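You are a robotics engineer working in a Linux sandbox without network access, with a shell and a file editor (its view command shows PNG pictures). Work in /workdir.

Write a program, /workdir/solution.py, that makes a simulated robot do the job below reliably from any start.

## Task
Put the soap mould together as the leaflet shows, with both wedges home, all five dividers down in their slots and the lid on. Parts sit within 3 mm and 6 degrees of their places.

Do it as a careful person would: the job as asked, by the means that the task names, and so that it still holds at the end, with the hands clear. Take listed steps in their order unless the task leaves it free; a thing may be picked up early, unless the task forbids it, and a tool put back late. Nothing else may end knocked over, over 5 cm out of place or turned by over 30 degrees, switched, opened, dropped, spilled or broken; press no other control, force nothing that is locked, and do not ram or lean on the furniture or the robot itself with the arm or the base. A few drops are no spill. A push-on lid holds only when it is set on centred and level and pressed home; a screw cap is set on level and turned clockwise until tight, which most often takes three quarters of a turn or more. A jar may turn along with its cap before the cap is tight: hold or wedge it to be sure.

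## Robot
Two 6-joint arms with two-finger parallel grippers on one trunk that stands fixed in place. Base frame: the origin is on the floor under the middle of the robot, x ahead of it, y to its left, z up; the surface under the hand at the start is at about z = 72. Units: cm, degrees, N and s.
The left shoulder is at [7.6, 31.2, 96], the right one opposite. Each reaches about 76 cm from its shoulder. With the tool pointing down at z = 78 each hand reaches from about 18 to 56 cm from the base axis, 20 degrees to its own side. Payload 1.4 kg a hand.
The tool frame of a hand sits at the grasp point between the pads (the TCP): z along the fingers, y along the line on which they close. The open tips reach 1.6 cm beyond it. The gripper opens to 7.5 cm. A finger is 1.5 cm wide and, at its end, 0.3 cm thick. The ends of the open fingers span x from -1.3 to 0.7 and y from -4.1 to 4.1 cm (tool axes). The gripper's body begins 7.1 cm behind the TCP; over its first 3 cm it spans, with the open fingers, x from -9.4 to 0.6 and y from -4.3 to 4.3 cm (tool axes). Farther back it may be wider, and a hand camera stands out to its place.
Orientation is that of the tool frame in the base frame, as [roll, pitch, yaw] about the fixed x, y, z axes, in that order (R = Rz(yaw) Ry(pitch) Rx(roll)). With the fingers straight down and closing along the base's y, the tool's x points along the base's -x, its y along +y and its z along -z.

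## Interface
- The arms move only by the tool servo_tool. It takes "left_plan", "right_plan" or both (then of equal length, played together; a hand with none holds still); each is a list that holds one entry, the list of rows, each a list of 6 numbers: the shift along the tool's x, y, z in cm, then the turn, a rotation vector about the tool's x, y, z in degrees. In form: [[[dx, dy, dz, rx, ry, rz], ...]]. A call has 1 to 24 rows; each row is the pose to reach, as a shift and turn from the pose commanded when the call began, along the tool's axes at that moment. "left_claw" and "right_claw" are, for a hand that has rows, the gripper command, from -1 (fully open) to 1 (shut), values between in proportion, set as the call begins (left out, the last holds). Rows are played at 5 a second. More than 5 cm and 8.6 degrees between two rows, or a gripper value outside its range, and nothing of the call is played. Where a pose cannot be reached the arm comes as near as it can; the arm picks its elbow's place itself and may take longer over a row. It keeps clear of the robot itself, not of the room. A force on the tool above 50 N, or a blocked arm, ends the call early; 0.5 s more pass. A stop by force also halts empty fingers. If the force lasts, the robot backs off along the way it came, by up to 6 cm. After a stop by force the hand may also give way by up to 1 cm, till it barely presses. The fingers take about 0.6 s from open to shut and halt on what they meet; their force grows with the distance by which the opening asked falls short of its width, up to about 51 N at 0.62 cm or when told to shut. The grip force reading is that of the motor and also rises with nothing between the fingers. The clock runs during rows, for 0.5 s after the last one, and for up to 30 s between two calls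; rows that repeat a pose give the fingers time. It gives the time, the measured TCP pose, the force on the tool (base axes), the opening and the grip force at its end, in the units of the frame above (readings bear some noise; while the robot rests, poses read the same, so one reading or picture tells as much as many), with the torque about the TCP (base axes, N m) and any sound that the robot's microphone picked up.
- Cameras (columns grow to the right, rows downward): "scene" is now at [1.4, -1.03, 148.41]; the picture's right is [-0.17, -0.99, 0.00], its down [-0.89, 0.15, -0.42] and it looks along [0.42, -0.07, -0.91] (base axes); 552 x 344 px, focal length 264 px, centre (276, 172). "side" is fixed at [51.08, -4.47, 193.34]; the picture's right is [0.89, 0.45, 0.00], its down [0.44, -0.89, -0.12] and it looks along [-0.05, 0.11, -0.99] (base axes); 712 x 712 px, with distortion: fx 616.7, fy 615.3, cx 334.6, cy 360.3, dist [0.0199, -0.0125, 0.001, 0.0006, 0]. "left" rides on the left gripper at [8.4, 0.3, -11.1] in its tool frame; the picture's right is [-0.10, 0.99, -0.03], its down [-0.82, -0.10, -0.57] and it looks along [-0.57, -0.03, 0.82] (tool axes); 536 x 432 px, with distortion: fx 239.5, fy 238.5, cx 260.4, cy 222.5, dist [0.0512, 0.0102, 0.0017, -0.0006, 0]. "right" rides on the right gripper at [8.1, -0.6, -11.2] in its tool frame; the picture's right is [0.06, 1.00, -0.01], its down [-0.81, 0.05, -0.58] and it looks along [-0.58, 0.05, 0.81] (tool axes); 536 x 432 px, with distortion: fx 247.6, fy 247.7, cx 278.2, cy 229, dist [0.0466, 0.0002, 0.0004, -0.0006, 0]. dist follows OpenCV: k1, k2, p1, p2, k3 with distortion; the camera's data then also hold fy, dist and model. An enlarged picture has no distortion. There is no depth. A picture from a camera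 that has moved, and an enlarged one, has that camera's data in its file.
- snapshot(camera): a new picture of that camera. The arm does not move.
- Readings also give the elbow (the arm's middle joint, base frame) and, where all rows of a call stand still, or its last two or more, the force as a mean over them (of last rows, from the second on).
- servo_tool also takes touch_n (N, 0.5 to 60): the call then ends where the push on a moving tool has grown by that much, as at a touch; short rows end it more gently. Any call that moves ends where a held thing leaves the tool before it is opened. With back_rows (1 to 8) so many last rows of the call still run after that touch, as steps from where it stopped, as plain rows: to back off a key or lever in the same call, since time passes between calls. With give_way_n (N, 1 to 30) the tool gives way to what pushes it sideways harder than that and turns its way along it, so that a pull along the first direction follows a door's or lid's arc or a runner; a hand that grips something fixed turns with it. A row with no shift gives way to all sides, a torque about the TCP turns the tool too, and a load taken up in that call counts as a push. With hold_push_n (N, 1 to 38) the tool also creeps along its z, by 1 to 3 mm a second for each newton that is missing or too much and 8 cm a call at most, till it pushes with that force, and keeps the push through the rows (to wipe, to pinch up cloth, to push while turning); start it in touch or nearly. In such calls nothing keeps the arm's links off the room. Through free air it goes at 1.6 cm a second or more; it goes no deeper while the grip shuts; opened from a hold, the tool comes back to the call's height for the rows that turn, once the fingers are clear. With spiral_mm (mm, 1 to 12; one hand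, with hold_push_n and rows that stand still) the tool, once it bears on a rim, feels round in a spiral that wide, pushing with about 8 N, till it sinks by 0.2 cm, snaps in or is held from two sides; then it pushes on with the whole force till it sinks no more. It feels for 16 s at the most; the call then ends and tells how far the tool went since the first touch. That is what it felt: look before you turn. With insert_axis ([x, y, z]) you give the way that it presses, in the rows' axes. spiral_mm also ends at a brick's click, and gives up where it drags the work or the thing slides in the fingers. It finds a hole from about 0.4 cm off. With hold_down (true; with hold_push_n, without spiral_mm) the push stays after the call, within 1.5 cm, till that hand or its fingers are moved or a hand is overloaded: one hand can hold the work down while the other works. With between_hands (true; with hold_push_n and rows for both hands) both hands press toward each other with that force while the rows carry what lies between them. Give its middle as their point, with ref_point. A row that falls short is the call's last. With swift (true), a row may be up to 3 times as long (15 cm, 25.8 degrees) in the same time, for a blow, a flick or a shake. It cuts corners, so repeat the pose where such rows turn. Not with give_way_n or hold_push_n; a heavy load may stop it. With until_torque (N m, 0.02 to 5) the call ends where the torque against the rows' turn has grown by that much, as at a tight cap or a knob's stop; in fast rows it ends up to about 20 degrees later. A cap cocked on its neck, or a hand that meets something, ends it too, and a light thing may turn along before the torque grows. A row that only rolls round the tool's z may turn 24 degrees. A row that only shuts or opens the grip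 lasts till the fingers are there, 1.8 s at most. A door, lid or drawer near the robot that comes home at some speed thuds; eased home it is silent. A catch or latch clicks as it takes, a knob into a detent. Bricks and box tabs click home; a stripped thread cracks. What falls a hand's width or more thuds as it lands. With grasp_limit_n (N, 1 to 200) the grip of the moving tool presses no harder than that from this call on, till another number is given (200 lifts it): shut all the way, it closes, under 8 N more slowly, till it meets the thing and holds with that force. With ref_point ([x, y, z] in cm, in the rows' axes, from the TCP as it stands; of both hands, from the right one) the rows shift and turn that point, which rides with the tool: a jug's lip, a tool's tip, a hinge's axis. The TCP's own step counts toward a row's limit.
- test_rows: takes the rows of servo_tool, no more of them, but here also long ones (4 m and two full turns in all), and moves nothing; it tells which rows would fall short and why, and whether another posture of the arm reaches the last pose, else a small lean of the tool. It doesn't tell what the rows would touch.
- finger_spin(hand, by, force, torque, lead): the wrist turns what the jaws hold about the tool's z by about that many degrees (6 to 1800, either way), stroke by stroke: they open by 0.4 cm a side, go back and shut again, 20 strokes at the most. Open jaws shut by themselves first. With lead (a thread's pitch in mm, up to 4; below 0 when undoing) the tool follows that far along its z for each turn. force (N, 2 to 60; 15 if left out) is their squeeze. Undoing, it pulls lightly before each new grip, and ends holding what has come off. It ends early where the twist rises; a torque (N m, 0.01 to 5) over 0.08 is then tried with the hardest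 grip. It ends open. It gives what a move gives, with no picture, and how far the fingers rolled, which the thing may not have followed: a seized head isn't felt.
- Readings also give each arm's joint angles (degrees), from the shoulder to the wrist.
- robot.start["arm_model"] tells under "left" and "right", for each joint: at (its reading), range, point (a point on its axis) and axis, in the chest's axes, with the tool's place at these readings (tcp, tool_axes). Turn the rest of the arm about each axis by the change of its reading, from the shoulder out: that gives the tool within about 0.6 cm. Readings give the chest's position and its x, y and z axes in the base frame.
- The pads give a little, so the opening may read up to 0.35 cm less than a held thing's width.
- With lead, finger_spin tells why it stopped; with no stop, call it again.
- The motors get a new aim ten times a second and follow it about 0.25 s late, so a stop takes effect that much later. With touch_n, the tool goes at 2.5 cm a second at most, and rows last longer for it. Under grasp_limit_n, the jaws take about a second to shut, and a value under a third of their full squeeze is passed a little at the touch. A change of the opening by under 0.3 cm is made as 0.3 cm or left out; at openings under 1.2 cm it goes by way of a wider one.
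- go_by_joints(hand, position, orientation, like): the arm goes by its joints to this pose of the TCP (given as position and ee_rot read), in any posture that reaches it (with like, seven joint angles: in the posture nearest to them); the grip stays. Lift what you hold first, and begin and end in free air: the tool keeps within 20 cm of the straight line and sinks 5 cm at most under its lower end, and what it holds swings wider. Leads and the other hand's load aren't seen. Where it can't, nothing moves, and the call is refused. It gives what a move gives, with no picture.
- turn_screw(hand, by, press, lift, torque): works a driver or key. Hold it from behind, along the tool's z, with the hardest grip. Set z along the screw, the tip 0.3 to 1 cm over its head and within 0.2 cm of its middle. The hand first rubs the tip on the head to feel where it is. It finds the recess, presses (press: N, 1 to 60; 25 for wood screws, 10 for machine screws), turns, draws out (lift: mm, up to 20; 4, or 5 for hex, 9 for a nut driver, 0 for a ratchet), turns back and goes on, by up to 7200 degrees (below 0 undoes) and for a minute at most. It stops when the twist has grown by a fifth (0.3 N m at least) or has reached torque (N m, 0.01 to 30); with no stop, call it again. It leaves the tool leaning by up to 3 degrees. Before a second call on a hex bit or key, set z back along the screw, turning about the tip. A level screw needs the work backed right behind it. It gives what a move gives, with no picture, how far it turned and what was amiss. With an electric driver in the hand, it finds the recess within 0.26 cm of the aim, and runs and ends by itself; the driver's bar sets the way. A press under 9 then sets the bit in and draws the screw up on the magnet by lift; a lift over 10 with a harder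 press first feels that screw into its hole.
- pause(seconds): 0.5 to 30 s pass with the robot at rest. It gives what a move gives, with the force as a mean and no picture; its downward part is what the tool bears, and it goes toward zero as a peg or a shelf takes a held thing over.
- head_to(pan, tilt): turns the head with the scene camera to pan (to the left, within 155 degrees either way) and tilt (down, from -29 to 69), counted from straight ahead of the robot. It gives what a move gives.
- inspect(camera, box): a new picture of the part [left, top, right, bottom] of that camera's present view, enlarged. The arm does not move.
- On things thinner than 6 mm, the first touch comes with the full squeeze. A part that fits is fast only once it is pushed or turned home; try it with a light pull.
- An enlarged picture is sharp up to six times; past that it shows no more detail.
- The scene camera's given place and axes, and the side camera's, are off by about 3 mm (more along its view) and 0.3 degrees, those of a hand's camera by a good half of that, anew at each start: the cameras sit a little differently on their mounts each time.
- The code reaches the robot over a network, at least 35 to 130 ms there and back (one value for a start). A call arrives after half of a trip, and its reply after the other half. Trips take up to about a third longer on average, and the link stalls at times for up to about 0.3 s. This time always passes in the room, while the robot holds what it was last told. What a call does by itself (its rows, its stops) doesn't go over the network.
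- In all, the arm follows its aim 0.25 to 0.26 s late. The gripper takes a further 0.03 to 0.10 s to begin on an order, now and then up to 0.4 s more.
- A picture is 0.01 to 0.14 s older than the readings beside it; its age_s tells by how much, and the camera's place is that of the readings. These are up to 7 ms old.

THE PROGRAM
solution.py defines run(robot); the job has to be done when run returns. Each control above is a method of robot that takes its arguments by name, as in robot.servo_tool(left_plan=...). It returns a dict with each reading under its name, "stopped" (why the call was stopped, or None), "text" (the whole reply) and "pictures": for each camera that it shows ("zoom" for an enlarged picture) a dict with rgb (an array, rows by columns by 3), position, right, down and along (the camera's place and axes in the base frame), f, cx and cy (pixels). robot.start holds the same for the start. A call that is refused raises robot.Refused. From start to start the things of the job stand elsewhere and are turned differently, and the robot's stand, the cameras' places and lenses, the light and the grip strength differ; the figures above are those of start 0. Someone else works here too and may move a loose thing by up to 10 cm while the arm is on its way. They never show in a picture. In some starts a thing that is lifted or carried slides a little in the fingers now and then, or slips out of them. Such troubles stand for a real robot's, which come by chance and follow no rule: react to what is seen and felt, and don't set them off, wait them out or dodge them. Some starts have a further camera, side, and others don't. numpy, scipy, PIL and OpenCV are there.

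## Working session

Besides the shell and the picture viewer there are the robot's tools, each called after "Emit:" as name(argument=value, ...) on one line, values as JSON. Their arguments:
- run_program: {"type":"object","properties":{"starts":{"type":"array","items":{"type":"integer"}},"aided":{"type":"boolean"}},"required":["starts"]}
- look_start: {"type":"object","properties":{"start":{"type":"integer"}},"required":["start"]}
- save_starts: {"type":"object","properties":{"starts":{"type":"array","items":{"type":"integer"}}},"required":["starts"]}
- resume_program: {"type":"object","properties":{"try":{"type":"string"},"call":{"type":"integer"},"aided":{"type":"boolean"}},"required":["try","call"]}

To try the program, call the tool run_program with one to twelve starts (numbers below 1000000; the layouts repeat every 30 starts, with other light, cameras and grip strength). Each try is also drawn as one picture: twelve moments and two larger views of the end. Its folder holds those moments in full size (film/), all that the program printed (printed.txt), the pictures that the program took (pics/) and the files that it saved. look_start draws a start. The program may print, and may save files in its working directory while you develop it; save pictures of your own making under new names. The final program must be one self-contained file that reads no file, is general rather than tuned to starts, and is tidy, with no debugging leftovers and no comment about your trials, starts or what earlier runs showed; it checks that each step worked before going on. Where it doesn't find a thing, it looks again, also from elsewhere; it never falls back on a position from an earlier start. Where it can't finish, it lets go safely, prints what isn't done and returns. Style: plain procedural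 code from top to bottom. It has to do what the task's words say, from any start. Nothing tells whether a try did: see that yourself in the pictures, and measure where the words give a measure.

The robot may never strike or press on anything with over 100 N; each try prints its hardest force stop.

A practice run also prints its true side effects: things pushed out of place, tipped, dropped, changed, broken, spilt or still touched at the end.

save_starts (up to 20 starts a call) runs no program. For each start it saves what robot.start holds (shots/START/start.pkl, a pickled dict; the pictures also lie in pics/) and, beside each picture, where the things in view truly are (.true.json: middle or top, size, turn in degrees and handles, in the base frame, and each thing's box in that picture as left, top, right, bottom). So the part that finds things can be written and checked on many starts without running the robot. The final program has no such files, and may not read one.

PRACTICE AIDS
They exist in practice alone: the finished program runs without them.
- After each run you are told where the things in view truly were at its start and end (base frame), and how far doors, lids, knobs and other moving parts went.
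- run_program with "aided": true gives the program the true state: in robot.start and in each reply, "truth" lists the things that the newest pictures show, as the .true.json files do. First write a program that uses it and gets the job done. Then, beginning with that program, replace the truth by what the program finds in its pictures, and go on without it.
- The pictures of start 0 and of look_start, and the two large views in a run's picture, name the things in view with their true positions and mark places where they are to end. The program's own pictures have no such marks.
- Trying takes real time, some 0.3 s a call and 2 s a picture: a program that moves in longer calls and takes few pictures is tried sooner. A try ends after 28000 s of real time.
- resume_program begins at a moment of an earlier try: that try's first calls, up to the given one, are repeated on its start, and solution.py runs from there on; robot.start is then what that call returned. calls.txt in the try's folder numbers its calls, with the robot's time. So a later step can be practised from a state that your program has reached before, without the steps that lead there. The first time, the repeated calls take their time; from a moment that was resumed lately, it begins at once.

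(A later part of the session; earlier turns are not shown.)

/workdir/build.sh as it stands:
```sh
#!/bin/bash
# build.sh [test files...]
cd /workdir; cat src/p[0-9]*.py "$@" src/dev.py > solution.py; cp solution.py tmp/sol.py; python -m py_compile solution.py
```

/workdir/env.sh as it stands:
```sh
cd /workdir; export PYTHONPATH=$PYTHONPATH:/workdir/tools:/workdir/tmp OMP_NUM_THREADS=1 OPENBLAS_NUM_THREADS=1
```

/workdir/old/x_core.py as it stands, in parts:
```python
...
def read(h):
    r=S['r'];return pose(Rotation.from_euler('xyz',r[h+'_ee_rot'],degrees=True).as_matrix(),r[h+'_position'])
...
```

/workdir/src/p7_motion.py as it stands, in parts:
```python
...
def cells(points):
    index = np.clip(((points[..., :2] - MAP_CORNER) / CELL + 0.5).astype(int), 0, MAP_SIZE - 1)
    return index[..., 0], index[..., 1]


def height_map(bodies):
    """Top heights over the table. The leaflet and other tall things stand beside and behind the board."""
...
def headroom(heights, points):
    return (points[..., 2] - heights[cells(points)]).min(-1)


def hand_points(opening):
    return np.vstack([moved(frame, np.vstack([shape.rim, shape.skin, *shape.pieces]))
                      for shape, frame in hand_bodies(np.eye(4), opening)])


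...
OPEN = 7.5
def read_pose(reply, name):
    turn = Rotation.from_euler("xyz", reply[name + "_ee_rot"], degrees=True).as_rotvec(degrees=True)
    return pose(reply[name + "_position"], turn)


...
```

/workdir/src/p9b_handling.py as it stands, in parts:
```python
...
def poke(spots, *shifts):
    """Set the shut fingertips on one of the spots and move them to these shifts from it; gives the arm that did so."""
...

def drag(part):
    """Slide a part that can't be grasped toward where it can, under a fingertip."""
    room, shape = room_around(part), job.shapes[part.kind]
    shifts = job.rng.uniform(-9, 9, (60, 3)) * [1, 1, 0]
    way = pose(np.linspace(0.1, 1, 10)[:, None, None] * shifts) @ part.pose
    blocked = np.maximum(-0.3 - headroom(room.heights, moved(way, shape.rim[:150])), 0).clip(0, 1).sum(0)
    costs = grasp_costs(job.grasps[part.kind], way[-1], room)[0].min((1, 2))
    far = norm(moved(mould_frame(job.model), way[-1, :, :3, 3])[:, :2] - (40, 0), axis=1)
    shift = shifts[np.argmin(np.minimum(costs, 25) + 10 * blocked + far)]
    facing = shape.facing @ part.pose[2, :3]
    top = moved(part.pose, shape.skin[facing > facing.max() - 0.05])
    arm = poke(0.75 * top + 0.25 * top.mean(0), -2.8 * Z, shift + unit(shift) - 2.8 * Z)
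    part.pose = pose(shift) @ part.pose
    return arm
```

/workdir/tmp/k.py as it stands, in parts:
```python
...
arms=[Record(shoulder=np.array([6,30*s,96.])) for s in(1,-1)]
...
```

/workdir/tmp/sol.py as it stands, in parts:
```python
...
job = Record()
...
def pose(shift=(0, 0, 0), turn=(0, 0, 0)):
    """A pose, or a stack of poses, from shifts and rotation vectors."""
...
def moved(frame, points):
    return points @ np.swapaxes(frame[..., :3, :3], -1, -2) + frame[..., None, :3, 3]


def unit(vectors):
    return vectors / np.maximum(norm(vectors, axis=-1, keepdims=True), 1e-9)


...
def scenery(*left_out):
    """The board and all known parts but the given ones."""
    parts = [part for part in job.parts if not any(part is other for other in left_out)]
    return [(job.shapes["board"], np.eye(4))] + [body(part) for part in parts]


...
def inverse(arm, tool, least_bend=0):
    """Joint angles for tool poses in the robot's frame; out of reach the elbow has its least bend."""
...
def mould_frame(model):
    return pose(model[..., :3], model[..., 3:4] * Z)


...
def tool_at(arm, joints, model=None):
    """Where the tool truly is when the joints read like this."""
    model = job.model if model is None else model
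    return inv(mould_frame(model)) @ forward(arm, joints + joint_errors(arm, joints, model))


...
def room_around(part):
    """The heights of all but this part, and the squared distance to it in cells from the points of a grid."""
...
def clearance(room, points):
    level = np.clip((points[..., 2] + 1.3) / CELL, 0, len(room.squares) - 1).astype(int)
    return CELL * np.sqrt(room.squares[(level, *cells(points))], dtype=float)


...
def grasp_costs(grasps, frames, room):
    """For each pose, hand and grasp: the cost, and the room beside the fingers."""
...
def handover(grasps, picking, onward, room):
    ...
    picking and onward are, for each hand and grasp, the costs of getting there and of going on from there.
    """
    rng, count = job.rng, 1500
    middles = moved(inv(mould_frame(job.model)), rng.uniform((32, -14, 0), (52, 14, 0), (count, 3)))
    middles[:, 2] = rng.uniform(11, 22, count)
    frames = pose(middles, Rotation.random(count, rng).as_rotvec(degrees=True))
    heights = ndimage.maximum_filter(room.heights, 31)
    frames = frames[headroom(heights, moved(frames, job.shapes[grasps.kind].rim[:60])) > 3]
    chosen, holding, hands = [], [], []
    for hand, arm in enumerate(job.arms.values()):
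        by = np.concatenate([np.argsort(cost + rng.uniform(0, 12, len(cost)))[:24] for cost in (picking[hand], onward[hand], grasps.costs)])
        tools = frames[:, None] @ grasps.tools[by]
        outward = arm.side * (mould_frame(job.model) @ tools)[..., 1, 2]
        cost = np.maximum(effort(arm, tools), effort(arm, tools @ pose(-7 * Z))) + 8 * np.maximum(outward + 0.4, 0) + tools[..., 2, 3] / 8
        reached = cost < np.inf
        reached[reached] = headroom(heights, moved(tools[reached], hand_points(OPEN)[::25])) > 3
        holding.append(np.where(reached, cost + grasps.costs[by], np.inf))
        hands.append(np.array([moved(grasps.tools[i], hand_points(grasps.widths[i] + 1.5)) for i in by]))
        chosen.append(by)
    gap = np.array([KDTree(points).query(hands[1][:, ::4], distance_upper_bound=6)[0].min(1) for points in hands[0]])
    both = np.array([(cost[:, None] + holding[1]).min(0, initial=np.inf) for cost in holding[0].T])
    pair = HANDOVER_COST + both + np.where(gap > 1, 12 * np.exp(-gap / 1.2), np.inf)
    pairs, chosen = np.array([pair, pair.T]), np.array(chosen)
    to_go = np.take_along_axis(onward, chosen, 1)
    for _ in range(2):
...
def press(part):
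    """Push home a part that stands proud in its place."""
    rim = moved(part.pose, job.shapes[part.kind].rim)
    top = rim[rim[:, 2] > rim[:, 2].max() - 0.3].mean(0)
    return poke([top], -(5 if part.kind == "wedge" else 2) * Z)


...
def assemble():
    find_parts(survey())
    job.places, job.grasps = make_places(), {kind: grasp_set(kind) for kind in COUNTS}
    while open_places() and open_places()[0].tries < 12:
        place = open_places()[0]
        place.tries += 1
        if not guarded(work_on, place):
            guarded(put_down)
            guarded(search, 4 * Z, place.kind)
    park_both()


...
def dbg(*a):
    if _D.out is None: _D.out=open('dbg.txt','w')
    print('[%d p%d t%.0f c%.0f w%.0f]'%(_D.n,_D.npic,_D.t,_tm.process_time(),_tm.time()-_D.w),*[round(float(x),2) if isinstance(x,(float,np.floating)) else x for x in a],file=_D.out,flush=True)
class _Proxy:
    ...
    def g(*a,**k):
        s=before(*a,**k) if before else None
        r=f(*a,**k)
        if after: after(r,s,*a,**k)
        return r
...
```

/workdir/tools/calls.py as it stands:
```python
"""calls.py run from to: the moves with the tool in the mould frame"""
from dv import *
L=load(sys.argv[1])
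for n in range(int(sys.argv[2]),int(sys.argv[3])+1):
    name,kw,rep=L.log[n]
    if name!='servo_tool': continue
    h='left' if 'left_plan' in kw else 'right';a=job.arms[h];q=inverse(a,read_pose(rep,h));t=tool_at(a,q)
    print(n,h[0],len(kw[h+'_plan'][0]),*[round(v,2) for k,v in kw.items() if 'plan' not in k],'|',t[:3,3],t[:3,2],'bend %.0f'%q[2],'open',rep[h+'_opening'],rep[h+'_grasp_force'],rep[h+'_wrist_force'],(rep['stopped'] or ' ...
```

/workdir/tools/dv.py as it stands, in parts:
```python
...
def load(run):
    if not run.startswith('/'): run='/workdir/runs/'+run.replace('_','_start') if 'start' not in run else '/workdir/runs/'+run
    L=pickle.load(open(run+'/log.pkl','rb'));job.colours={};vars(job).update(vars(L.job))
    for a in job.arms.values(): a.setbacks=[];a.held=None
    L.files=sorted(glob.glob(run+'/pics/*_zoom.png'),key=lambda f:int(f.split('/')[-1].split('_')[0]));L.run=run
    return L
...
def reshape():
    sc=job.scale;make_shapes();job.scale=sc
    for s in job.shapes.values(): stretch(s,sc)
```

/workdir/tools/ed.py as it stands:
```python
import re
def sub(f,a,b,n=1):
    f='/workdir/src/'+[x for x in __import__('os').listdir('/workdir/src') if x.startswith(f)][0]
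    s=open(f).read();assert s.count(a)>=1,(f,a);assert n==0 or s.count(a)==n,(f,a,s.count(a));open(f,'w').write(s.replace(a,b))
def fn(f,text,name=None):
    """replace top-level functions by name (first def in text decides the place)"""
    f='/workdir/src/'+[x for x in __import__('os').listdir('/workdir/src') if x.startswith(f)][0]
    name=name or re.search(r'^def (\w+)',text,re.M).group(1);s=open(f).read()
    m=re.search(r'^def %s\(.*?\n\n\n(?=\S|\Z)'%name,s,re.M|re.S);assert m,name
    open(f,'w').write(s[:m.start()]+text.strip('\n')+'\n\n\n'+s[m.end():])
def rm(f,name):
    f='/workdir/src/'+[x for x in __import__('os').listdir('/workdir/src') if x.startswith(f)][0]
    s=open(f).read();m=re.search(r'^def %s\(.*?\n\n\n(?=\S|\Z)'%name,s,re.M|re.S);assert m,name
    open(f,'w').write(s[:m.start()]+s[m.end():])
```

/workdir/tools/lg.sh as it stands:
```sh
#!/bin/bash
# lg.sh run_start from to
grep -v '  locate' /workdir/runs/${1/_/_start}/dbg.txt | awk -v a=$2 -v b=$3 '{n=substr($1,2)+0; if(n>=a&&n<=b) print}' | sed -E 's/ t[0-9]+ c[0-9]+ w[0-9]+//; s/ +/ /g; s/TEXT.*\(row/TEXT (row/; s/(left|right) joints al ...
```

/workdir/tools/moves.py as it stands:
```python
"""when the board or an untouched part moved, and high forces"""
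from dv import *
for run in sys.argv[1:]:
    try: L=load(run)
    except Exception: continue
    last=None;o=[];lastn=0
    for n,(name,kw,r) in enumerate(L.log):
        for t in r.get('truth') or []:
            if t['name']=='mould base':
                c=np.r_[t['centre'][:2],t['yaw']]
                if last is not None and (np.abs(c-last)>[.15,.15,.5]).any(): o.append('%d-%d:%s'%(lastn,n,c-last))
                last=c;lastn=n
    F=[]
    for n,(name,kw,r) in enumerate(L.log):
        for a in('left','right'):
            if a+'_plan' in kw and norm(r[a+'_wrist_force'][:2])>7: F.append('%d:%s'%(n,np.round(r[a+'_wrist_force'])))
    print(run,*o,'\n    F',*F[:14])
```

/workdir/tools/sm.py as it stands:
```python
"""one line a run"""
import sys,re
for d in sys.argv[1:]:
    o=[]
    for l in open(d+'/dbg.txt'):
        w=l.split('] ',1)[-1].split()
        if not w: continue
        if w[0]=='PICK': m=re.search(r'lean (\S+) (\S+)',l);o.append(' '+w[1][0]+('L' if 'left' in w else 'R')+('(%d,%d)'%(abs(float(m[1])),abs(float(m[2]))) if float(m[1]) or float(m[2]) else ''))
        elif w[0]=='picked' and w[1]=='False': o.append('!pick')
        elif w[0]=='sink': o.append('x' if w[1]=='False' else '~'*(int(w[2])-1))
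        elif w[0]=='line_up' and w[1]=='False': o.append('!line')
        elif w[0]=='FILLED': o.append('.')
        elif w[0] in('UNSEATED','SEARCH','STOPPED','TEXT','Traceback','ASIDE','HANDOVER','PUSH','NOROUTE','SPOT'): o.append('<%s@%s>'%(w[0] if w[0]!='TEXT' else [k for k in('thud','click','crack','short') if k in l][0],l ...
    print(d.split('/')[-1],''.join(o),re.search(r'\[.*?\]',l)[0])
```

```bash
. /workdir/env.sh; cat > tools/rv.sh <<'E'
python tools/sm.py runs/$1_*; for r in runs/$1_*; do [ -z "$2" ] && python tools/moves.py $1_${r#*start} | tr '\n' ' ' | cut -c1-400; grep -h "route\|ROUTE\|SPOT" $r/dbg.txt | cut -c1-120 | head -8; done
E
bash tools/rv.sh 024
```

```text
024_start65  sL. sL. eL. eL~. wL. wL wL wL. dL. dL. dR. dR. dR~~.<PUSH@511> lR. [572 p262 t684 c102 w932]
024_start66  sR(12,0)<HANDOVER@63> sR(0,12)~~. sR(36,0)<STOPPED@146>!pick sR(36,0)<STOPPED@167>!pick sR(36,0). eL eR~. eL!line!pick eL eR.<PUSH@374><SEARCH@386> wR wL wR.<PUSH@496><SEARCH@508><PUSH@518><SEARCH@531><PUSH@541><SEARCH@553><PUSH@564><SEARCH@578> wR<STOPPED@604>!pick<SEARCH@610> wR wR wR. dR!line!pick<SEARCH@727> dR<HANDOVER@750><HANDOVER@764>~. dR!line!pick<SEARCH@814> dR<HANDOVER@839><HANDOVER@851>~. dR. dR.<PUSH@968><SEARCH@980><PUSH@989><PUSH@1000><PUSH@1011> dR<HANDOVER@1036><HANDOVER@1051>~. lR. [1129 p495 t1568 c225 w1973]
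024_start67  sL. sL. eL.<PUSH@154> eL. wL. wL wL wL. dL. dL. dL. dR~.<PUSH@482> dR.<PUSH@517> lR. [572 p263 t682 c104 w910]
024_start68  sL(6,30). sL(12,0)x~~~. eL~~. eL eR. wL. wL wR. dR. dRx. dR. dR. dR. lR. [631 p290 t806 c102 w1090]
024_start69  sR. sR. eR.<PUSH@163> eR. wR. wL wR. dR~~. dR. dR~~. dR.<PUSH@444> dR. lR. [513 p240 t647 c93 w882]
024_start70  sL. sL. eL.<PUSH@155> eL eRx. wL wL wL. wL wL wL. dR~~. dR. dR. dR.<PUSH@573> dR. lR. [647 p298 t778 c111 w1025]
024_65      F 
[30 p14 t47 c7 w42]  route right None gap 17.68 17.68 0 29.77 zone -0.23 1
[388 p178 t469 c80 w633]  route right None gap 29.91 2.03 44 2.03 zone -0.09 1
024_66 188-189:[ 0.4  0.  -1. ] 195-196:[-0.2 -0.5  0. ]      F 165:[-8. -4. -1.] 877:[7. 2. 1.] 
[304 p128 t417 c71 w573]  route left None gap 1.06 1.06 0 2.05 zone 4.23 0
[735 p324 t1003 c165 w1255]  route right None gap 20.72 2.18 44 2.18 zone -17.12 1
[1038 p457 t1442 c214 w1805]  route left None gap 32.84 10.49 44 10.49 zone -16.1 10
024_67      F 
024_68      F 138:[-7.  4.  4.] 139:[-6.  4.  3.] 
024_69      F 
024_70      F 
[299 p136 t393 c71 w508]  route left wedge gap 1.14 1.14 0 2.87 zone 1.15 0
[393 p178 t500 c83 w645]  route left wedge gap 1.19 1.19 0 2.8 zone 1.19 0
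```

```bash
. /workdir/env.sh; ls runs | tail -7; python tools/calls.py 024_69 163 168; tools/lg.sh 024_66 370 396; tools/lg.sh 024_66 494 620 | grep -v "state\|missing"
```

```text
023_start61
024_start65
024_start66
024_start67
024_start68
024_start69
024_start70
164 r 12 0.44 | [-1.7  -2.63 27.81] [-0.06  0.14 -0.99] bend 60 open 2.09 0.1 [-4.4, -1.7, -2.4] 
165 r 12 0.44 | [-32.7  -12.04   8.5 ] [ 0.    0.35 -0.93] bend 32 open 2.09 0.1 [-0.7, -2.5, 0.6] 
166 r 4 | [-33.02 -12.02   7.57] [-0.    0.36 -0.93] bend 32 open 2.09 0.1 [2.5, 3.6, 0.1] 
[374 p159] track end board True .83 [-.05 -.05 -.05 -1.24 .05 -.42] [156, 157, 158, 159]
[374 p159] FILLED end board [.05 .05 1.32]
[374 p159] state s6/1 s6/0 e5/5 e2/0
[374 p159] PUSH [-10.38 -12.26 2.58] [-3.26 -8.59 -2.8 ]
[386 p164] track wedge False .94 [. . . . . .] [162, 163, 164]
[386 p164] forget wedge [-12.61 -19.08 .62]
[386 p164] SEARCH wedge [-12.61 -19.08 .62]
[396 p170] hunt wedge .97 [ -8.78 -12.35 .63] [.01 .86 .51] [166, 167, 168, 169, 170]
[396 p170] state s6/1 s6/0 e0/0 e0/0
[396 p170] state s6/1 s6/0 e0/0 e0/0
[396 p170] missing []
[396 p170] PICK wedge right [-14.34 -6.36 1.12] w 2.48 slack .61 cost 45.74 lean .0 0 to [ -3. -17. 1.1]
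[496 p213] track wedge True .9 [-.02 -.03 -.01 -.12 .21 .27] [210, 211, 212, 213]
[496 p213] FILLED wedge [.03 .01 .36]
[496 p213] PUSH [ -9.23 -13.34 2.58] [-4.22 -7.44 -2.8 ]
[508 p218] track wedge False .97 [-. -. . . -. .] [216, 217, 218]
[508 p218] forget wedge [-12.52 -18.92 .63]
[508 p218] SEARCH wedge [-12.52 -18.92 .63]
[518 p224] hunt wedge .96 [ -7.44 -12.79 .63] [-. .86 .51] [220, 221, 222, 223, 224]
[518 p224] PUSH [ -7.97 -13.73 2.58] [-5.52 -6.33 -2.8 ]
[531 p229] track wedge False .96 [-. . . -. . -.] [227, 229]
[531 p229] forget wedge [-12.3 -18.37 .63]
[531 p229] SEARCH wedge [-12.3 -18.37 .63]
[541 p235] hunt wedge .98 [ -6.71 -12.96 .63] [.01 .86 .51] [231, 232, 233, 234, 235]
[541 p235] PUSH [ -7.29 -13.87 2.59] [-8.09 -8.71 -2.8 ]
[553 p240] track wedge False .98 [ . -. . . -. -.] [238, 240]
[553 p240] forget wedge [-14.12 -20.93 .63]
[553 p240] SEARCH wedge [-14.12 -20.93 .63]
[564 p246] hunt wedge .95 [ -6.14 -13.59 .62] [.01 .86 .51] [242, 243, 244, 245, 246]
[564 p246] PUSH [ -6.69 -14.51 2.58] [-8.38 -7.35 -2.8 ]
[578 p251] track wedge False .95 [ . -. . . . .] [249, 251]
[578 p251] forget wedge [-13.78 -20.28 .62]
[578 p251] SEARCH wedge [-13.78 -20.28 .62]
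[587 p257] hunt wedge .92 [ -6.6 -14.94 1.11] [1. . .] [253, 254, 255, 256, 257]
[589 p257] PICK wedge right [ -6.6 -14.95 1.11] w 2.48 slack 1.4 cost 24.05 lean .0 0 to [-14.98 -11.55 2.36]
[594 p260] track wedge True .94 [ . -.03 .01 .16 .41 1.03] [258, 260]
[598 p262] line_up True 5 [ .02 -.07 -.07 .24 .1 -. ]
[604 p262] STOPPED servo_tool stopped in row 2 (right hand): the held thing left the tool; the commanded pose is now the measured one
[607 p262] picked False 3.9
[610 p265] track wedge False .94 [ . -. . -. . -.] [263, 265]
[610 p265] forget wedge [ -6.47 -15.08 5.18]
[610 p265] SEARCH wedge [ -6.47 -15.08 5.18]
[620 p271] hunt wedge .95 [ -5.15 -15.71 1.11] [ 1. -.01 . ] [267, 268, 269, 270, 271]
[620 p271] PICK wedge right [ -5.15 -15.71 1.12] w 2.48 slack 1.19 cost 37.05 lean .0 0 to [ 3. -17. 1.1]
```

```bash
. /workdir/env.sh; cat > tmp/j.py <<'E'
from dv import *
L=load('024_66');reshape();job.parts=[]
H=height_map(scenery())
for hand,calls in(('right',(736,737,738)),('left',(1039,1040,1041,1042,1043))):
  arm=job.arms[hand]
  for c in calls:
    r=L.log[c][2]
    if hand+'_position' not in r: continue
    t=tool_at(arm,inverse(arm,read_pose(r,hand)));P=moved(t,hand_points(3));g=P[:,2]-H[cells(P)]
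    print(c,t[:3,3],t[:3,2],g.min(),P[g.argmin()],P.min(0),P.max(0))
E
python tmp/j.py; tools/lg.sh 024_66 712 760 | grep -v "state\|missing"; tools/lg.sh 024_66 966 1025 | grep -v "state\|missing"
```

```text
736 [ 37.18 -17.01   5.82] [ 0.02  0.36 -0.93] 4.13074074985347 [ 35.67 -16.84   4.13] [ 32.24 -31.79   4.09] [42.58 -9.73 27.58]
737 [ 37.18 -16.92   2.95] [ 0.03  0.37 -0.93] 1.2580163583379647 [ 35.67 -16.73   1.26] [ 32.19 -31.81   1.23] [42.58 -9.72 24.71]
1039 [-32.2  -26.85  75.54] [0.62 0.76 0.2 ] 46.557177349545185 [-44.56 -31.57  76.56] [-48.34 -46.79  63.59] [-27.46 -24.44  82.15]
1040 [-29.91  -7.74  41.97] [ 0.68  0.73 -0.02] 13.897652312179893 [-43.85 -22.04  43.9 ] [-45.51 -26.03  31.62] [-27.44  -5.28  52.54]
1041 [-25.85 -19.28  14.13] [ 0.79  0.61 -0.1 ] -16.2094043385667 [-43.56 -29.31  13.79] [-47.15 -35.99   9.7 ] [-23.77 -14.33  22.46]
1043 [-24.32 -17.99  13.24] [ 0.79  0.6  -0.11] -15.972819388856555 [-43.72 -25.57  14.03] [-45.66 -34.65   8.76] [-22.22 -12.91  21.7 ]
[719 p313] track wedge True .9 [-.04 -.07 -.02 -.61 -.19 -.22] [310, 311, 312, 313]
[719 p313] FILLED wedge [.06 .02 .68]
[719 p313] PICK divider right [ 34.8 -13.93 2.76] w .27 slack 1.3 cost 1.88 lean .0 .0 to [-5.41 .01 5.47]
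[724 p316] track divider False .97 [ . . . . -. -.] [314, 315, 316]
[724 p316] line_up False 3 [-.06 .15 -.05 -.62 -.02 .2 ]
[724 p316] picked False 1.56
[727 p319] track divider False .97 [ . . . . -. -.] [317, 318, 319]
[727 p319] forget divider [ 34.8 -13.93 2.76]
[727 p319] SEARCH divider [ 34.8 -13.93 2.76]
[735 p324] hunt divider 1.0 [ 37.22 -13.94 .17] [-. 1. -.01] [321, 322, 323, 324]
[735 p324] track divider True .94 [-.03 -1.44 -.8 45.2 4.83 9.01] [321, 322, 323, 324]
[735 p324] track divider True .91 [ .21 1.03 -.81 -45.79 3.74 -13.18] [321, 322, 323, 324]
[735 p324] track divider True .93 [ . -1.33 -.81 45.68 6.29 12.26] [321, 322, 323, 324]
[735 p324] PICK divider right [ 37.22 -13.94 .18] w 5.27 slack .63 cost 100.98 lean .0 0 to [-13.07 -29.86 11.1 ]
[735 p324] route right None gap 20.72 2.18 44 2.18 zone -17.12 1
[740 p327] track divider True .92 [-.01 .03 -.02 -.52 -.07 .15] [325, 326, 327]
[742 p328] line_up True 4 [ .17 -.05 -.09 -.53 -.21 .46]
[750 p331] track divider True .83 [-.33 .4 .01 -.86 -.19 -.13] [329, 330, 331]
[750 p331] picked True 5.22
[750 p331] HANDOVER right [-13.07 -29.86 11.1 ] .27
[753 p332] track divider True .97 [ .04 -.01 -.01 .08 -.28 -.15] [332]
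[755 p333] track divider True .93 [ .09 -.02 -.13 .59 -.06 .46] [333]
[757 p334] track divider True .91 [ .08 -.05 -.17 .24 -.44 .52] [334]
[968 p425] track divider True .89 [-.08 -.04 .04 -.91 .26 .09] [422, 423, 424, 425]
[968 p425] FILLED divider [.07 .04 .96]
[968 p425] PUSH [ 16.41 -12.58 3.68] [-.61 -9.37 -2.8 ]
[980 p430] track divider False .94 [-. -. . . -. .] [428, 429, 430]
[980 p430] forget divider [ 17.44 -20.2 1.94]
[980 p430] SEARCH divider [ 17.44 -20.2 1.94]
[989 p436] hunt divider .93 [ 18.02 -12.77 1.93] [ . -.73 .68] [432, 433, 434, 435, 436]
[989 p436] PUSH [ 16.35 -13.95 3.63] [-2.42 .22 -2.8 ]
[1000 p441] track divider True .8 [-.1 -1.03 -.95 1.11 -.15 .38] [439, 440, 441]
[1000 p441] PUSH [ 16.36 -13.93 3.76] [-.56 -5.94 -2.8 ]
[1011 p446] track divider True .83 [ 4.73 -.31 -.31 -.15 .14 -.12] [444, 445, 446]
[1011 p446] PUSH [ 16.32 -14.13 3.77] [-.63 -9.7 -2.8 ]
[1022 p451] track divider True .88 [ -2.65 1.02 -2.4 -45.24 -8.46 -5.88] [449, 451]
[1022 p451] PICK divider right [ 18.39 -24.3 -.39] w 5.27 slack 1.19 cost 87.26 lean .0 0 to [-18.1 -13.49 12.48]
```

```bash
. /workdir/env.sh; cat > tmp/j.py <<'E'
from dv import *
L=load('024_66');last=None
for i,(n,kw,r) in enumerate(L.log):
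    d=[t for t in r.get('truth') or [] if t['name']=='divider']
    if len(d)==5 and i<730:
        z=sorted(t['centre'][2] for t in d)
        if z!=last: print(i,z);last=z
E
python tmp/j.py; python - <<'E'
from ed import *
sub('p9a','''        reached[reached] = headroom(heights, moved(tools[reached], hand_points(OPEN)[::25])) > 3
''','''        reached[reached] = headroom(heights, moved(tools[reached], bulk)) > 3
''')
sub('p9a','''    chosen, holding, hands = [], [], []
''','''    chosen, holding, hands = [], [], []
    bulk = np.vstack([hand_points(OPEN)[::25], *(piece - 7 * Z for piece in job.palm.pieces[1::2])])
''')
fn('p9b','''
def drag(part):
    """Slide a part that can't be grasped toward where it can: a wedge is pushed from behind, others from above."""
    room, shape = room_around(part), job.shapes[part.kind]
    shifts = job.rng.uniform(-9, 9, (60, 3)) * [1, 1, 0]
    way = pose(np.linspace(0.1, 1, 10)[:, None, None] * shifts) @ part.pose
    blocked = np.maximum(-0.3 - headroom(room.heights, moved(way, shape.rim[:150])), 0).clip(0, 1).sum(0)
    costs = grasp_costs(job.grasps[part.kind], way[-1], room)[0].min((1, 2))
    far = norm(moved(mould_frame(job.model), way[-1, :, :3, 3])[:, :2] - (40, 0), axis=1)
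    costs = np.minimum(costs, 25) + 10 * blocked + far
    behind = np.append(part.pose[:2, 3], 0.9) - 3.8 * unit(shifts)
    open_behind = clearance(room, behind + 0.4 * Z) > 0.9
    if part.kind == "wedge" and open_behind.any():
        best = np.where(open_behind, costs, np.inf).argmin()
        shift = shifts[best]
        arm = poke([behind[best]], 0 * Z, shift + 2 * unit(shift))
    else:
        shift, facing = shifts[costs.argmin()], shape.facing @ part.pose[2, :3]
        top = moved(part.pose, shape.skin[facing > facing.max() - 0.05])
        arm = poke(0.75 * top + 0.25 * top.mean(0), -2.8 * Z, shift + unit(shift) - 2.8 * Z)
    part.pose = pose(shift) @ part.pose
    return arm
''')
E
grep -n "def poke" -A24 src/p9b_handling.py | head -12
```

```text
0 [80.3, 80.3, 80.3, 80.3, 80.3]
189 [77.8, 77.8, 79.6, 79.6, 79.6]
334:def poke(spots, *shifts):
335-    """Set the shut fingertips on one of the spots and move them to these shifts from it; gives the arm that did so."""
336-    count = 6000
337-    spots, leans = job.rng.choice(spots, count), job.rng.normal(size=(count, 3)) * [28, 28, 0]
338-    tools = pose(spots, leans) @ turned(X, 180) @ turned(Z, job.rng.uniform(0, 360, count)) @ pose(-1.6 * Z)
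339-    ends = pose(shifts[-1] * [1, 1, 0]) @ tools
340-    points = hand_points(0)[::3]
341-    points = points[points[:, 2] < 0.3]
342-    heights = ndimage.maximum_filter(height_map(scenery()), 5)
343-    gap = np.minimum(headroom(heights, moved(tools, points)), headroom(heights, moved(ends, points)))
344-    costs = np.array([effort(arm, raised(tools, 4)) + effort(arm, tools) + effort(arm, ends) for arm in job.arms.values()])
345-    costs += np.where(gap > 0.2, 20 * (1 + tools[:, 2, 2]) + norm(spots - spots.mean(0) - shifts[-1] / 4, axis=1), np.inf)
```

```bash
. /workdir/env.sh; python tools/calls.py 024_66 140 148;  python tools/calls.py 024_66 161 169; python tools/calls.py 024_66 180 197; tools/lg.sh 024_66 130 200 | grep -v "state\|missing"
```

```text
141 r 9 | [-19.32   3.69   6.4 ] [-0.52  0.5  -0.69] bend 28 open 4.87 0.1 [1.0, 0.0, 0.1] 
142 r 4 | [-19.32   3.66   5.27] [-0.52  0.5  -0.69] bend 29 open 4.87 0.0 [0.0, -1.6, 0.1] 
143 r 2 4 1.0 | [-19.41   3.15   4.88] [-0.52  0.49 -0.7 ] bend 30 open 2.82 5.2 [-1.3, 0.6, 3.1] 
144 r 4 | [-19.46   2.61   5.3 ] [-0.51  0.47 -0.72] bend 28 open 2.15 5.1 [-0.8, 0.4, 0.8] 
145 r 4 | [-19.44   2.53   5.78] [-0.51  0.47 -0.72] bend 27 open 2.05 4.3 [-1.4, 0.8, -1.5] 
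146 r 4 | [-19.42   3.48   8.62] [-0.52  0.5  -0.7 ] bend 24 open 0.0 39.9 [0.7, -0.1, -0.5] stopped in row 4 
147 r 2 200 1.0 | [-19.41   3.48   8.62] [-0.52  0.5  -0.7 ] bend 24 open 0.0 40.4 [0.5, -0.1, -0.8] 
148 r 2 200 -0.3 | [-19.58   3.77   9.04] [-0.52  0.51 -0.68] bend 24 open 4.86 0.0 [0.3, -0.1, -0.7] 
161 r 9 | [-19.28   4.     6.42] [-0.51  0.51 -0.69] bend 26 open 4.86 0.0 [0.5, 1.2, -0.7] 
162 r 4 | [-19.28   4.01   5.36] [-0.51  0.51 -0.69] bend 27 open 4.86 0.0 [1.7, 1.1, 0.4] 
163 r 2 4 1.0 | [-19.58   3.6    5.51] [-0.52  0.5  -0.69] bend 28 open 2.75 5.2 [0.5, 0.2, 1.8] 
164 r 4 | [-19.51   3.24   5.81] [-0.52  0.48 -0.71] bend 26 open 2.36 4.1 [1.6, 1.7, 0.6] 
165 r 4 | [-19.46   2.68   6.5 ] [-0.51  0.46 -0.72] bend 24 open 1.8 3.4 [-7.5, -3.5, -0.6] 
166 r 4 | [-19.44   2.75   7.04] [-0.51  0.47 -0.72] bend 23 open 1.77 1.9 [-2.3, -0.6, -1.3] 
167 r 4 | [-19.68   3.53   9.88] [-0.52  0.49 -0.7 ] bend 17 open 0.0 22.7 [-5.7, -3.3, -0.3] stopped in row 4 
168 r 2 200 1.0 | [-19.54   3.57   9.64] [-0.52  0.49 -0.7 ] bend 19 open 0.0 23.1 [-0.9, -1.0, 0.0] 
169 r 2 200 -0.3 | [-19.54   3.57   9.65] [-0.52  0.49 -0.7 ] bend 19 open 4.88 0.1 [0.7, 1.3, 0.3] 
180 r 5 | [-19.2    3.88  10.17] [-0.5   0.5  -0.71] bend 13 open 4.88 0.1 [-2.9, -1.0, -0.2] 
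182 r 9 | [-19.34   3.76   5.76] [-0.51  0.5  -0.7 ] bend 25 open 4.88 0.0 [-4.4, -2.6, 0.4] 
183 r 3 | [-19.33   3.86   5.4 ] [-0.51  0.5  -0.7 ] bend 26 open 4.88 0.0 [-0.2, 0.0, 0.3] 
184 r 2 4 1.0 | [-19.46   3.2    5.04] [-0.51  0.48 -0.71] bend 26 open 2.48 4.8 [-3.1, -2.0, 0.7] 
185 r 4 | [-19.45   2.87   5.18] [-0.51  0.47 -0.72] bend 25 open 2.16 7.4 [-1.3, 0.2, -0.3] 
186 r 4 | [-19.47   2.79   5.88] [-0.51  0.46 -0.73] bend 23 open 2.06 2.8 [-1.1, -0.4, -1.2] 
187 r 4 | [-19.46   2.7    6.52] [-0.51  0.46 -0.73] bend 22 open 1.96 3.4 [1.8, 4.0, -1.5] 
188 r 4 | [-19.7    2.92   8.86] [-0.51  0.46 -0.72] bend 16 open 1.93 1.4 [0.8, 0.1, -0.9] 
189 r 2 200 1.0 | [-19.29   2.1    7.83] [-0.5   0.43 -0.75] bend 17 open 1.41 47.6 [-2.1, -0.2, -0.7] 
190 r 3 | [-19.24   2.13   7.55] [-0.5   0.44 -0.75] bend 19 open 1.39 46.9 [4.0, 2.3, 2.4] 
191 r 2 | [-19.19   2.18   7.54] [-0.5   0.43 -0.75] bend 18 open 1.39 46.9 [-2.6, 0.0, -0.8] 
195 r 5 | [-19.34   1.8    8.29] [-0.49  0.42 -0.76] bend 11 open 1.32 43.5 [3.0, 3.8, -3.9] 
196 r 1 | [-19.05   1.47   8.86] [-0.49  0.41 -0.77] bend 12 open 1.28 41.1 [1.5, 3.8, -4.1] 
[130 p54] track side True .92 [-.05 . -.01 .07 . .03] [51, 52, 53, 54]
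[130 p54] FILLED side [.05 .01 .08]
[130 p54] PICK side right [-25.73 4.21 3.2 ] w 1.3 slack .94 cost 33.23 lean 36.0 .0 to [ . -4.39 4.81]
[134 p56] track side True .76 [ .03 -.04 .06 -.91 .06 -.01] [55, 56]
[140 p59] line_up True 5 [ .01 .05 .02 -.34 .04 .05]
[146 p59] STOPPED servo_tool stopped in row 4 (right hand): the held thing left the tool; the commanded pose is now the measured one
[149 p59] picked False 4.86
[151 p61] track side True .76 [-.16 .01 -.02 .01 .03 -.03] [60, 61]
[151 p61] PICK side right [-25.86 4.17 3.24] w 1.3 slack .94 cost 42.56 lean 36.0 .0 to [ . -4.39 4.81]
[156 p63] track side True .78 [ . -.01 .02 .05 -.03 .04] [62, 63]
[160 p65] line_up True 4 [ .02 -.03 -.05 .06 .04 -.05]
[167 p65] STOPPED servo_tool stopped in row 4 (right hand): the held thing left the tool; the commanded pose is now the measured one
[170 p65] picked False 4.88
[172 p67] track side True .79 [ .02 .08 -.02 -.14 .02 -.01] [66, 67]
[172 p67] PICK side right [-25.84 4.24 3.25] w 1.3 slack .94 cost 52.58 lean 36.0 .0 to [ . -4.39 4.81]
[177 p69] track side True .79 [ . -. .01 .05 -.1 . ] [68, 69]
[181 p71] line_up True 4 [ .14 .06 .02 -.13 .04 -.04]
[194 p74] track side True .9 [ .1 -.33 -1.92 -6.45 -4.19 .52] [72, 73, 74]
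[198 p76] track side True .68 [ .33 .82 -1.09 4.84 -12.63 -3.38] [75, 76]
[199 p76] picked True 1.27
[199 p76] INSERT right .0 [ . -4.39 4.81]
```

```bash
. /workdir/env.sh; grep -n "bulk\|open_behind" src/*.py | cut -c1-140; python - <<'E'
from ed import *
sub('p9b','def poke(spots, *shifts):','def poke(part, spots, *shifts):')
sub('p9b','''    """Set the shut fingertips on one of the spots and move them to these shifts from it; gives the arm that did so."""''','''    """Push a part with the shut fingertips, from one of the spots to these shifts from it; gives the arm that did so."""''')
sub('p9b','''    heights = ndimage.maximum_filter(height_map(scenery()), 5)
    gap = np.minimum(headroom(heights, moved(tools, points)), headroom(heights, moved(ends, points)))
''','''    before, after = (ndimage.maximum_filter(height_map(bodies), 5) for bodies in (scenery(), scenery(part)))
    gap = np.minimum(headroom(before, moved(tools, points)), headroom(after, moved(ends, points)))
''')
sub('p9b','poke([top]','poke(part, [top]')
sub('p9b','poke([behind','poke(part, [behind')
sub('p9b','poke(0.75','poke(part, 0.75')
sub('p9c','tries < 12','tries < 15')
E
./build.sh; cat src/p[0-9]*.py > tmp/final.py; python -m pyflakes tmp/final.py 2>&1 | head; awk 'length>130' tmp/final.py | wc -l; awk 'length>120' tmp/final.py | wc -l;  wc tmp/final.py
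```

```text
src/p9a_planning.py:224:    bulk = np.vstack([hand_points(OPEN)[::25], *(piece - 7 * Z for piece in job.palm.pieces[1::2])])
src/p9a_planning.py:231:        reached[reached] = headroom(heights, moved(tools[reached], bulk)) > 3
src/p9b_handling.py:376:    open_behind = clearance(room, behind + 0.4 * Z) > 0.9
src/p9b_handling.py:377:    if part.kind == "wedge" and open_behind.any():
src/p9b_handling.py:378:        best = np.where(open_behind, costs, np.inf).argmin()
python3.13: No module named pyflakes
17
67
  2013  12893 101072 tmp/final.py
```

```bash
. /workdir/env.sh; cp -r src bak/src_025; cat > final.sh <<'E'
#!/bin/bash
cd /workdir; python -c "
import glob
open('solution.py','w').write(''.join(open(f).read() for f in sorted(glob.glob('src/p[0-9]*.py'))).rstrip()+'\n')"; python -m py_compile solution.py; md5sum solution.py
E
chmod +x final.sh; ./final.sh; tail -32 solution.py
```

```text
54f61d33701ea144466e9178b9d22aff  solution.py

def guarded(step, *arguments):
    """Run a step; tells whether it came to its end, with no call refused and no fit that can't be solved."""
    try:
        step(*arguments)
    except (job.robot.Refused, ValueError) as error:
        print(f"A step was broken off: {error}")
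        return False
    return True


def assemble():
    find_parts(survey())
    job.places, job.grasps = make_places(), {kind: grasp_set(kind) for kind in COUNTS}
    while open_places() and open_places()[0].tries < 15:
        place = open_places()[0]
        place.tries += 1
        if not guarded(work_on, place):
            guarded(put_down)
            guarded(search, 4 * Z, place.kind)
    park_both()


def run(robot):
    start_job(robot)
    if not find_board():
        print("Not done: the work board with the mould's base wasn't found.")
        return
    job.places = make_places()
    guarded(assemble)
    if open_places():
        print("Not done, not in place:", ", ".join(place.kind for place in open_places()))
```

Emit:
run_program(starts=[123,126,132,136,139,140])

```text
start 123: the program ran to its end; ended at 742 s after 589 calls; force stops 0; side effects: none; picture: runs/025_start123/film.png
truly, at the start (base frame, cm): slotted side middle [58.1, 34.5, 74.0], turned 91.0 degrees; slotted side middle [52.2, 34.4, 74.0], turned 91.0 degrees; end board middle [41.8, 40.6, 73.4], turned 91.0 degrees; end board middle [41.9, 35.2, 73.4], turned 91.0 degrees; divider middle [42.3, -8.3, 73.4], turned 100.0 degrees; divider middle [40.7, -13.3, 73.4], turned 91.0 degrees; divider middle [41.2, -18.7, 73.4], turned 91.0 degrees; divider middle [39.4, -21.4, 73.4], turned 96.0 degrees; divider middle [39.9, -25.2, 73.4], turned 92.0 degrees; wedge middle [44.4, 31.0, 73.2], turned -141.0 degrees; wedge middle [41.7, 22.9, 73.2], turned -89.0 degrees; mould lid middle [62.7, -20.0, 72.9], turned -154.0 degrees; cotton bud box middle [46.6, -46.8, 74.6], turned 37.0 degrees; mould board middle [48.2, 7.3, 71.9], turned -89.0 degrees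; mould base middle [54.1, 7.4, 73.2], turned -89.0 degrees; cotton bud box middle [56.1, 59.2, 74.6], turned -105.0 degrees
truly, at the end (base frame, cm): slotted side middle [49.4, 7.4, 75.5], turned 91.0 degrees; slotted side middle [58.7, 7.5, 75.5], turned -89.0 degrees; end board middle [54.0, 16.4, 76.0], turned 90.0 degrees; end board middle [54.2, -1.5, 76.0], turned 90.0 degrees; divider middle [54.0, 13.1, 76.0], turned 90.0 degrees; divider middle [54.0, 10.3, 76.0], turned 90.0 degrees; divider middle [54.1, 4.6, 76.0], turned 90.0 degrees; divider middle [54.1, 1.7, 76.0], turned 90.0 degrees; divider middle [54.1, 7.5, 76.0], turned 90.0 degrees; wedge middle [47.3, 13.8, 74.6], turned -89.0 degrees; wedge middle [47.4, 1.0, 74.6], turned -89.0 degrees; mould lid middle [54.2, 7.4, 79.8], turned -89.0 degrees; cotton bud box middle [46.6, -46.8, 74.6], turned 37.0 degrees; cotton bud box middle [56.1, 59.2, 74.6], turned -105.0 degrees; mould board middle [48.2, 7.3, 71.9], turned -89.0 degrees; mould base middle [54.0, 7.5, 73.2], turned -89.0 degrees

start 126: the program ran to its end; ended at 850 s after 608 calls; force stops 0; side effects: none; picture: runs/025_start126/film.png
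truly, at the start (base frame, cm): slotted side middle [68.4, 6.0, 80.9], turned 76.0 degrees; slotted side middle [62.9, 7.4, 80.9], turned 76.0 degrees; end board middle [54.8, 15.6, 80.3], turned 76.0 degrees; end board middle [52.7, 7.9, 80.3], turned 62.0 degrees; divider middle [41.5, -29.0, 80.3], turned 78.0 degrees; divider middle [41.7, -34.0, 80.3], turned 67.0 degrees; divider middle [42.1, -38.1, 80.3], turned 63.0 degrees; divider middle [38.1, -40.8, 80.3], turned 89.0 degrees; divider middle [36.2, -48.5, 80.3], turned 84.0 degrees; wedge middle [49.2, -5.8, 78.3], turned -110.0 degrees; wedge middle [55.4, -2.5, 78.8], turned -142.0 degrees; mould lid middle [53.6, -49.1, 79.7], turned -139.0 degrees; mould board middle [52.7, -16.7, 78.6], turned -104.0 degrees; mould base middle [58.1, -18.0, 80.0], turned -104.0 degrees
truly, at the end (base frame, cm): slotted side middle [54.0, -16.9, 82.4], turned 76.0 degrees; slotted side middle [62.5, -19.1, 82.4], turned -104.0 degrees; end board middle [56.2, -26.4, 83.0], turned 75.0 degrees; end board middle [60.4, -9.7, 83.0], turned 75.0 degrees; divider middle [41.5, -29.0, 80.3], turned 78.0 degrees; divider middle [41.8, -34.0, 80.3], turned 66.0 degrees; divider middle [42.1, -38.1, 80.3], turned 63.0 degrees; divider middle [38.1, -40.8, 80.3], turned 89.0 degrees; divider middle [36.3, -48.5, 80.3], turned 84.0 degrees; wedge middle [37.5, -1.9, 77.1], turned -149.0 degrees; wedge middle [53.5, -10.5, 81.6], turned -104.0 degrees; mould lid middle [53.6, -49.1, 79.7], turned -139.0 degrees; toothpaste tube middle [21.9, -63.7, 84.0], turned -156.0 degrees; mould board middle [52.8, -16.7, 78.6], turned -104.0 degrees
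truly, parts that move: brown carton back bottom flap turns from 90 (shut) to 0 (open) degrees: 0 at the start, 0 to 0 on the way, 0 at the end; brown carton left bottom flap turns from 90 (shut) to 0 (open) degrees: 0 at the start, 0 to 0 on the way, 0 at the end; brown carton front bottom flap turns from 90 (shut) to 0 (open) degrees: 0 at the start, 0 to 0 on the way, 0 at the end
Not done, not in place: wedge, divider, divider, divider, divider, divider, lid

start 132: the program ran to its end; ended at 838 s after 645 calls; force stops 0; side effects: none; picture: runs/025_start132/film.png
truly, at the start (base frame, cm): slotted side middle [58.6, 26.3, 77.0], turned 93.0 degrees; slotted side middle [52.7, 26.0, 77.0], turned 93.0 degrees; end board middle [42.0, 31.8, 76.4], turned 93.0 degrees; end board middle [42.2, 24.1, 76.4], turned 92.0 degrees; divider middle [43.5, -16.9, 76.4], turned 93.0 degrees; divider middle [44.7, -25.2, 76.4], turned 106.0 degrees; divider middle [43.9, -27.9, 76.4], turned 93.0 degrees; divider middle [43.5, -30.5, 76.4], turned 89.0 degrees; divider middle [46.1, -34.3, 76.4], turned 95.0 degrees; wedge middle [42.3, 19.4, 76.1], turned -87.0 degrees; wedge middle [42.7, 8.0, 74.9], turned -37.0 degrees; mould lid middle [58.3, -26.4, 75.8], turned -89.0 degrees; mould board middle [49.8, -1.4, 74.7], turned -87.0 degrees; mould base middle [55.7, -1.1, 76.1], turned -87.0 degrees; conditioner bottle middle [45.8, 53.8, 81.5], turned 40.0 degrees
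truly, at the end (base frame, cm): slotted side middle [51.1, -1.3, 78.5], turned 93.0 degrees; slotted side middle [60.4, -0.8, 78.5], turned -87.0 degrees; end board middle [56.3, -10.1, 79.1], turned -87.0 degrees; end board middle [55.2, 8.0, 79.1], turned 93.0 degrees; divider middle [55.4, 4.7, 79.1], turned 93.0 degrees; divider middle [55.8, -1.0, 79.1], turned 93.0 degrees; divider middle [55.9, -3.9, 79.1], turned 93.0 degrees; divider middle [56.1, -6.7, 79.1], turned 93.0 degrees; divider middle [55.6, 1.8, 79.1], turned 93.0 degrees; wedge middle [48.6, 5.0, 77.7], turned -87.0 degrees; wedge middle [49.4, -7.8, 77.7], turned -87.0 degrees; mould lid middle [55.8, -1.0, 83.1], turned -87.0 degrees; conditioner bottle middle [45.8, 53.8, 81.5], turned 40.0 degrees; roll-on deodorant middle [44.5, -57.8, 77.9], turned 0.0 degrees

start 136: the program ran to its end; ended at 710 s after 600 calls; force stops 0; side effects: none; picture: runs/025_start136/film.png
truly, at the start (base frame, cm): slotted side middle [54.0, 24.0, 74.8], turned 86.0 degrees; slotted side middle [48.4, 24.4, 74.8], turned 86.0 degrees; end board middle [39.0, 31.2, 74.3], turned 86.0 degrees; end board middle [38.6, 26.1, 74.3], turned 86.0 degrees; divider middle [34.0, -15.9, 74.3], turned 96.0 degrees; divider middle [33.6, -21.4, 74.3], turned 86.0 degrees; divider middle [33.3, -25.3, 74.3], turned 86.0 degrees; divider middle [33.0, -29.2, 74.3], turned 86.0 degrees; divider middle [31.8, -34.4, 74.3], turned 87.0 degrees; wedge middle [42.0, 21.4, 72.8], turned -44.0 degrees; wedge middle [36.9, 9.3, 72.8], turned -153.0 degrees; mould lid middle [51.9, -30.3, 73.7], turned -166.0 degrees; mould board middle [42.2, -1.1, 72.6], turned -94.0 degrees; mould base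 middle [47.9, -1.5, 74.0], turned -94.0 degrees; mould leaflet middle [74.2, 33.2, 83.8], turned -94.0 degrees
truly, at the end (base frame, cm): slotted side middle [43.5, -1.1, 76.3], turned 86.0 degrees; slotted side middle [52.3, -1.9, 76.3], turned -94.0 degrees; end board middle [48.5, 7.1, 76.9], turned 85.0 degrees; end board middle [47.3, -10.1, 76.9], turned 85.0 degrees; divider middle [48.3, 3.9, 76.9], turned 86.0 degrees; divider middle [47.7, -4.2, 76.9], turned 85.0 degrees; divider middle [48.1, 1.2, 76.9], turned 85.0 degrees; divider middle [47.9, -1.5, 76.9], turned 85.0 degrees; divider middle [47.5, -6.9, 76.9], turned 85.0 degrees; wedge middle [41.1, -7.1, 75.5], turned -94.0 degrees; wedge middle [42.0, 5.0, 75.5], turned -94.0 degrees; mould lid middle [48.0, -1.5, 80.7], turned -94.0 degrees

start 139: the program ran to its end; ended at 863 s after 663 calls; force stops 0; side effects: none; picture: runs/025_start139/film.png
truly, at the start (base frame, cm): slotted side middle [58.2, 15.3, 73.4], turned 82.0 degrees; slotted side middle [52.7, 16.0, 73.4], turned 82.0 degrees; end board middle [43.9, 23.3, 72.8], turned 82.0 degrees; end board middle [43.2, 18.2, 72.8], turned 82.0 degrees; divider middle [36.3, -24.2, 72.8], turned 82.0 degrees; divider middle [35.7, -28.0, 72.8], turned 82.0 degrees; divider middle [35.2, -31.9, 72.8], turned 82.0 degrees; divider middle [32.8, -34.3, 72.8], turned 84.0 degrees; divider middle [34.6, -38.6, 72.8], turned 82.0 degrees; wedge middle [46.5, 11.6, 71.4], turned 119.0 degrees; wedge middle [38.5, -2.6, 71.4], turned 109.0 degrees; mould lid middle [48.0, -35.8, 72.2], turned 78.0 degrees; mould board middle [45.3, -8.6, 71.2], turned -98.0 degrees; mould base middle [50.8, -9.3, 72.5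], turned -98.0 degrees
truly, at the end (base frame, cm): slotted side middle [46.5, -8.7, 74.9], turned 82.0 degrees; slotted side middle [55.1, -9.9, 74.9], turned -98.0 degrees; end board middle [49.8, -17.7, 75.5], turned 82.0 degrees; end board middle [52.0, -0.9, 75.5], turned 82.0 degrees; divider middle [51.6, -4.0, 75.5], turned 82.0 degrees; divider middle [50.5, -12.0, 75.5], turned 81.0 degrees; divider middle [51.2, -6.6, 75.5], turned 82.0 degrees; divider middle [50.2, -14.6, 75.5], turned 81.0 degrees; divider middle [50.9, -9.3, 75.5], turned 81.0 degrees; wedge middle [43.8, -14.4, 74.0], turned -98.0 degrees; wedge middle [45.4, -2.5, 74.0], turned -98.0 degrees; mould lid middle [50.8, -9.2, 79.2], turned 82.0 degrees; mould base middle [50.8, -9.3, 72.5], turned -98.0 degrees; mould board middle [45.3, -8.6, 71.2], turned -98.0 degrees

start 140: the program ran to its end; ended at 692 s after 557 calls; force stops 0; side effects: none; picture: runs/025_start140/film.png
truly, at the start (base frame, cm): slotted side middle [56.4, 22.4, 72.2], turned 97.0 degrees; slotted side middle [50.4, 21.6, 72.2], turned 97.0 degrees; end board middle [39.2, 26.7, 71.6], turned 97.0 degrees; end board middle [39.9, 21.2, 71.6], turned 97.0 degrees; divider middle [44.1, -22.9, 71.6], turned 89.0 degrees; divider middle [45.0, -29.2, 71.6], turned 97.0 degrees; divider middle [45.3, -34.6, 71.6], turned 95.0 degrees; divider middle [45.9, -39.5, 71.6], turned 106.0 degrees; divider middle [46.1, -43.5, 71.6], turned 90.0 degrees; wedge middle [45.9, 16.1, 70.2], turned -38.0 degrees; wedge middle [44.8, 9.2, 71.3], turned -133.0 degrees; mould lid middle [61.4, -40.4, 71.0], turned -62.0 degrees; mould board middle [49.5, -6.2, 69.9], turned -83.0 degrees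; mould base middle [55.5, -5.4, 71.3], turned -83.0 degrees; mould leaflet middle [72.3, 34.4, 81.1], turned -82.0 degrees
truly, at the end (base frame, cm): slotted side middle [50.8, -6.0, 73.8], turned 97.0 degrees; slotted side middle [60.1, -4.9, 73.8], turned -83.0 degrees; end board middle [54.3, 3.6, 74.3], turned 97.0 degrees; end board middle [56.7, -14.5, 74.3], turned -83.0 degrees; divider middle [54.7, 0.3, 74.3], turned 97.0 degrees; divider middle [55.9, -8.3, 74.3], turned 96.0 degrees; divider middle [56.3, -11.2, 74.3], turned 96.0 degrees; divider middle [55.1, -2.6, 74.3], turned 97.0 degrees; divider middle [55.4, -5.4, 74.3], turned 97.0 degrees; wedge middle [49.6, -12.7, 72.9], turned -83.0 degrees; wedge middle [47.9, 0.2, 72.9], turned -83.0 degrees; mould lid middle [55.6, -5.4, 78.3], turned -82.0 degrees; mould leaflet middle [72.3, 34.4, 81.1], turned -82.0 degrees; roll-on deodorant middle [51.8, -60.1, 73.2], turned -108.0 degrees
```

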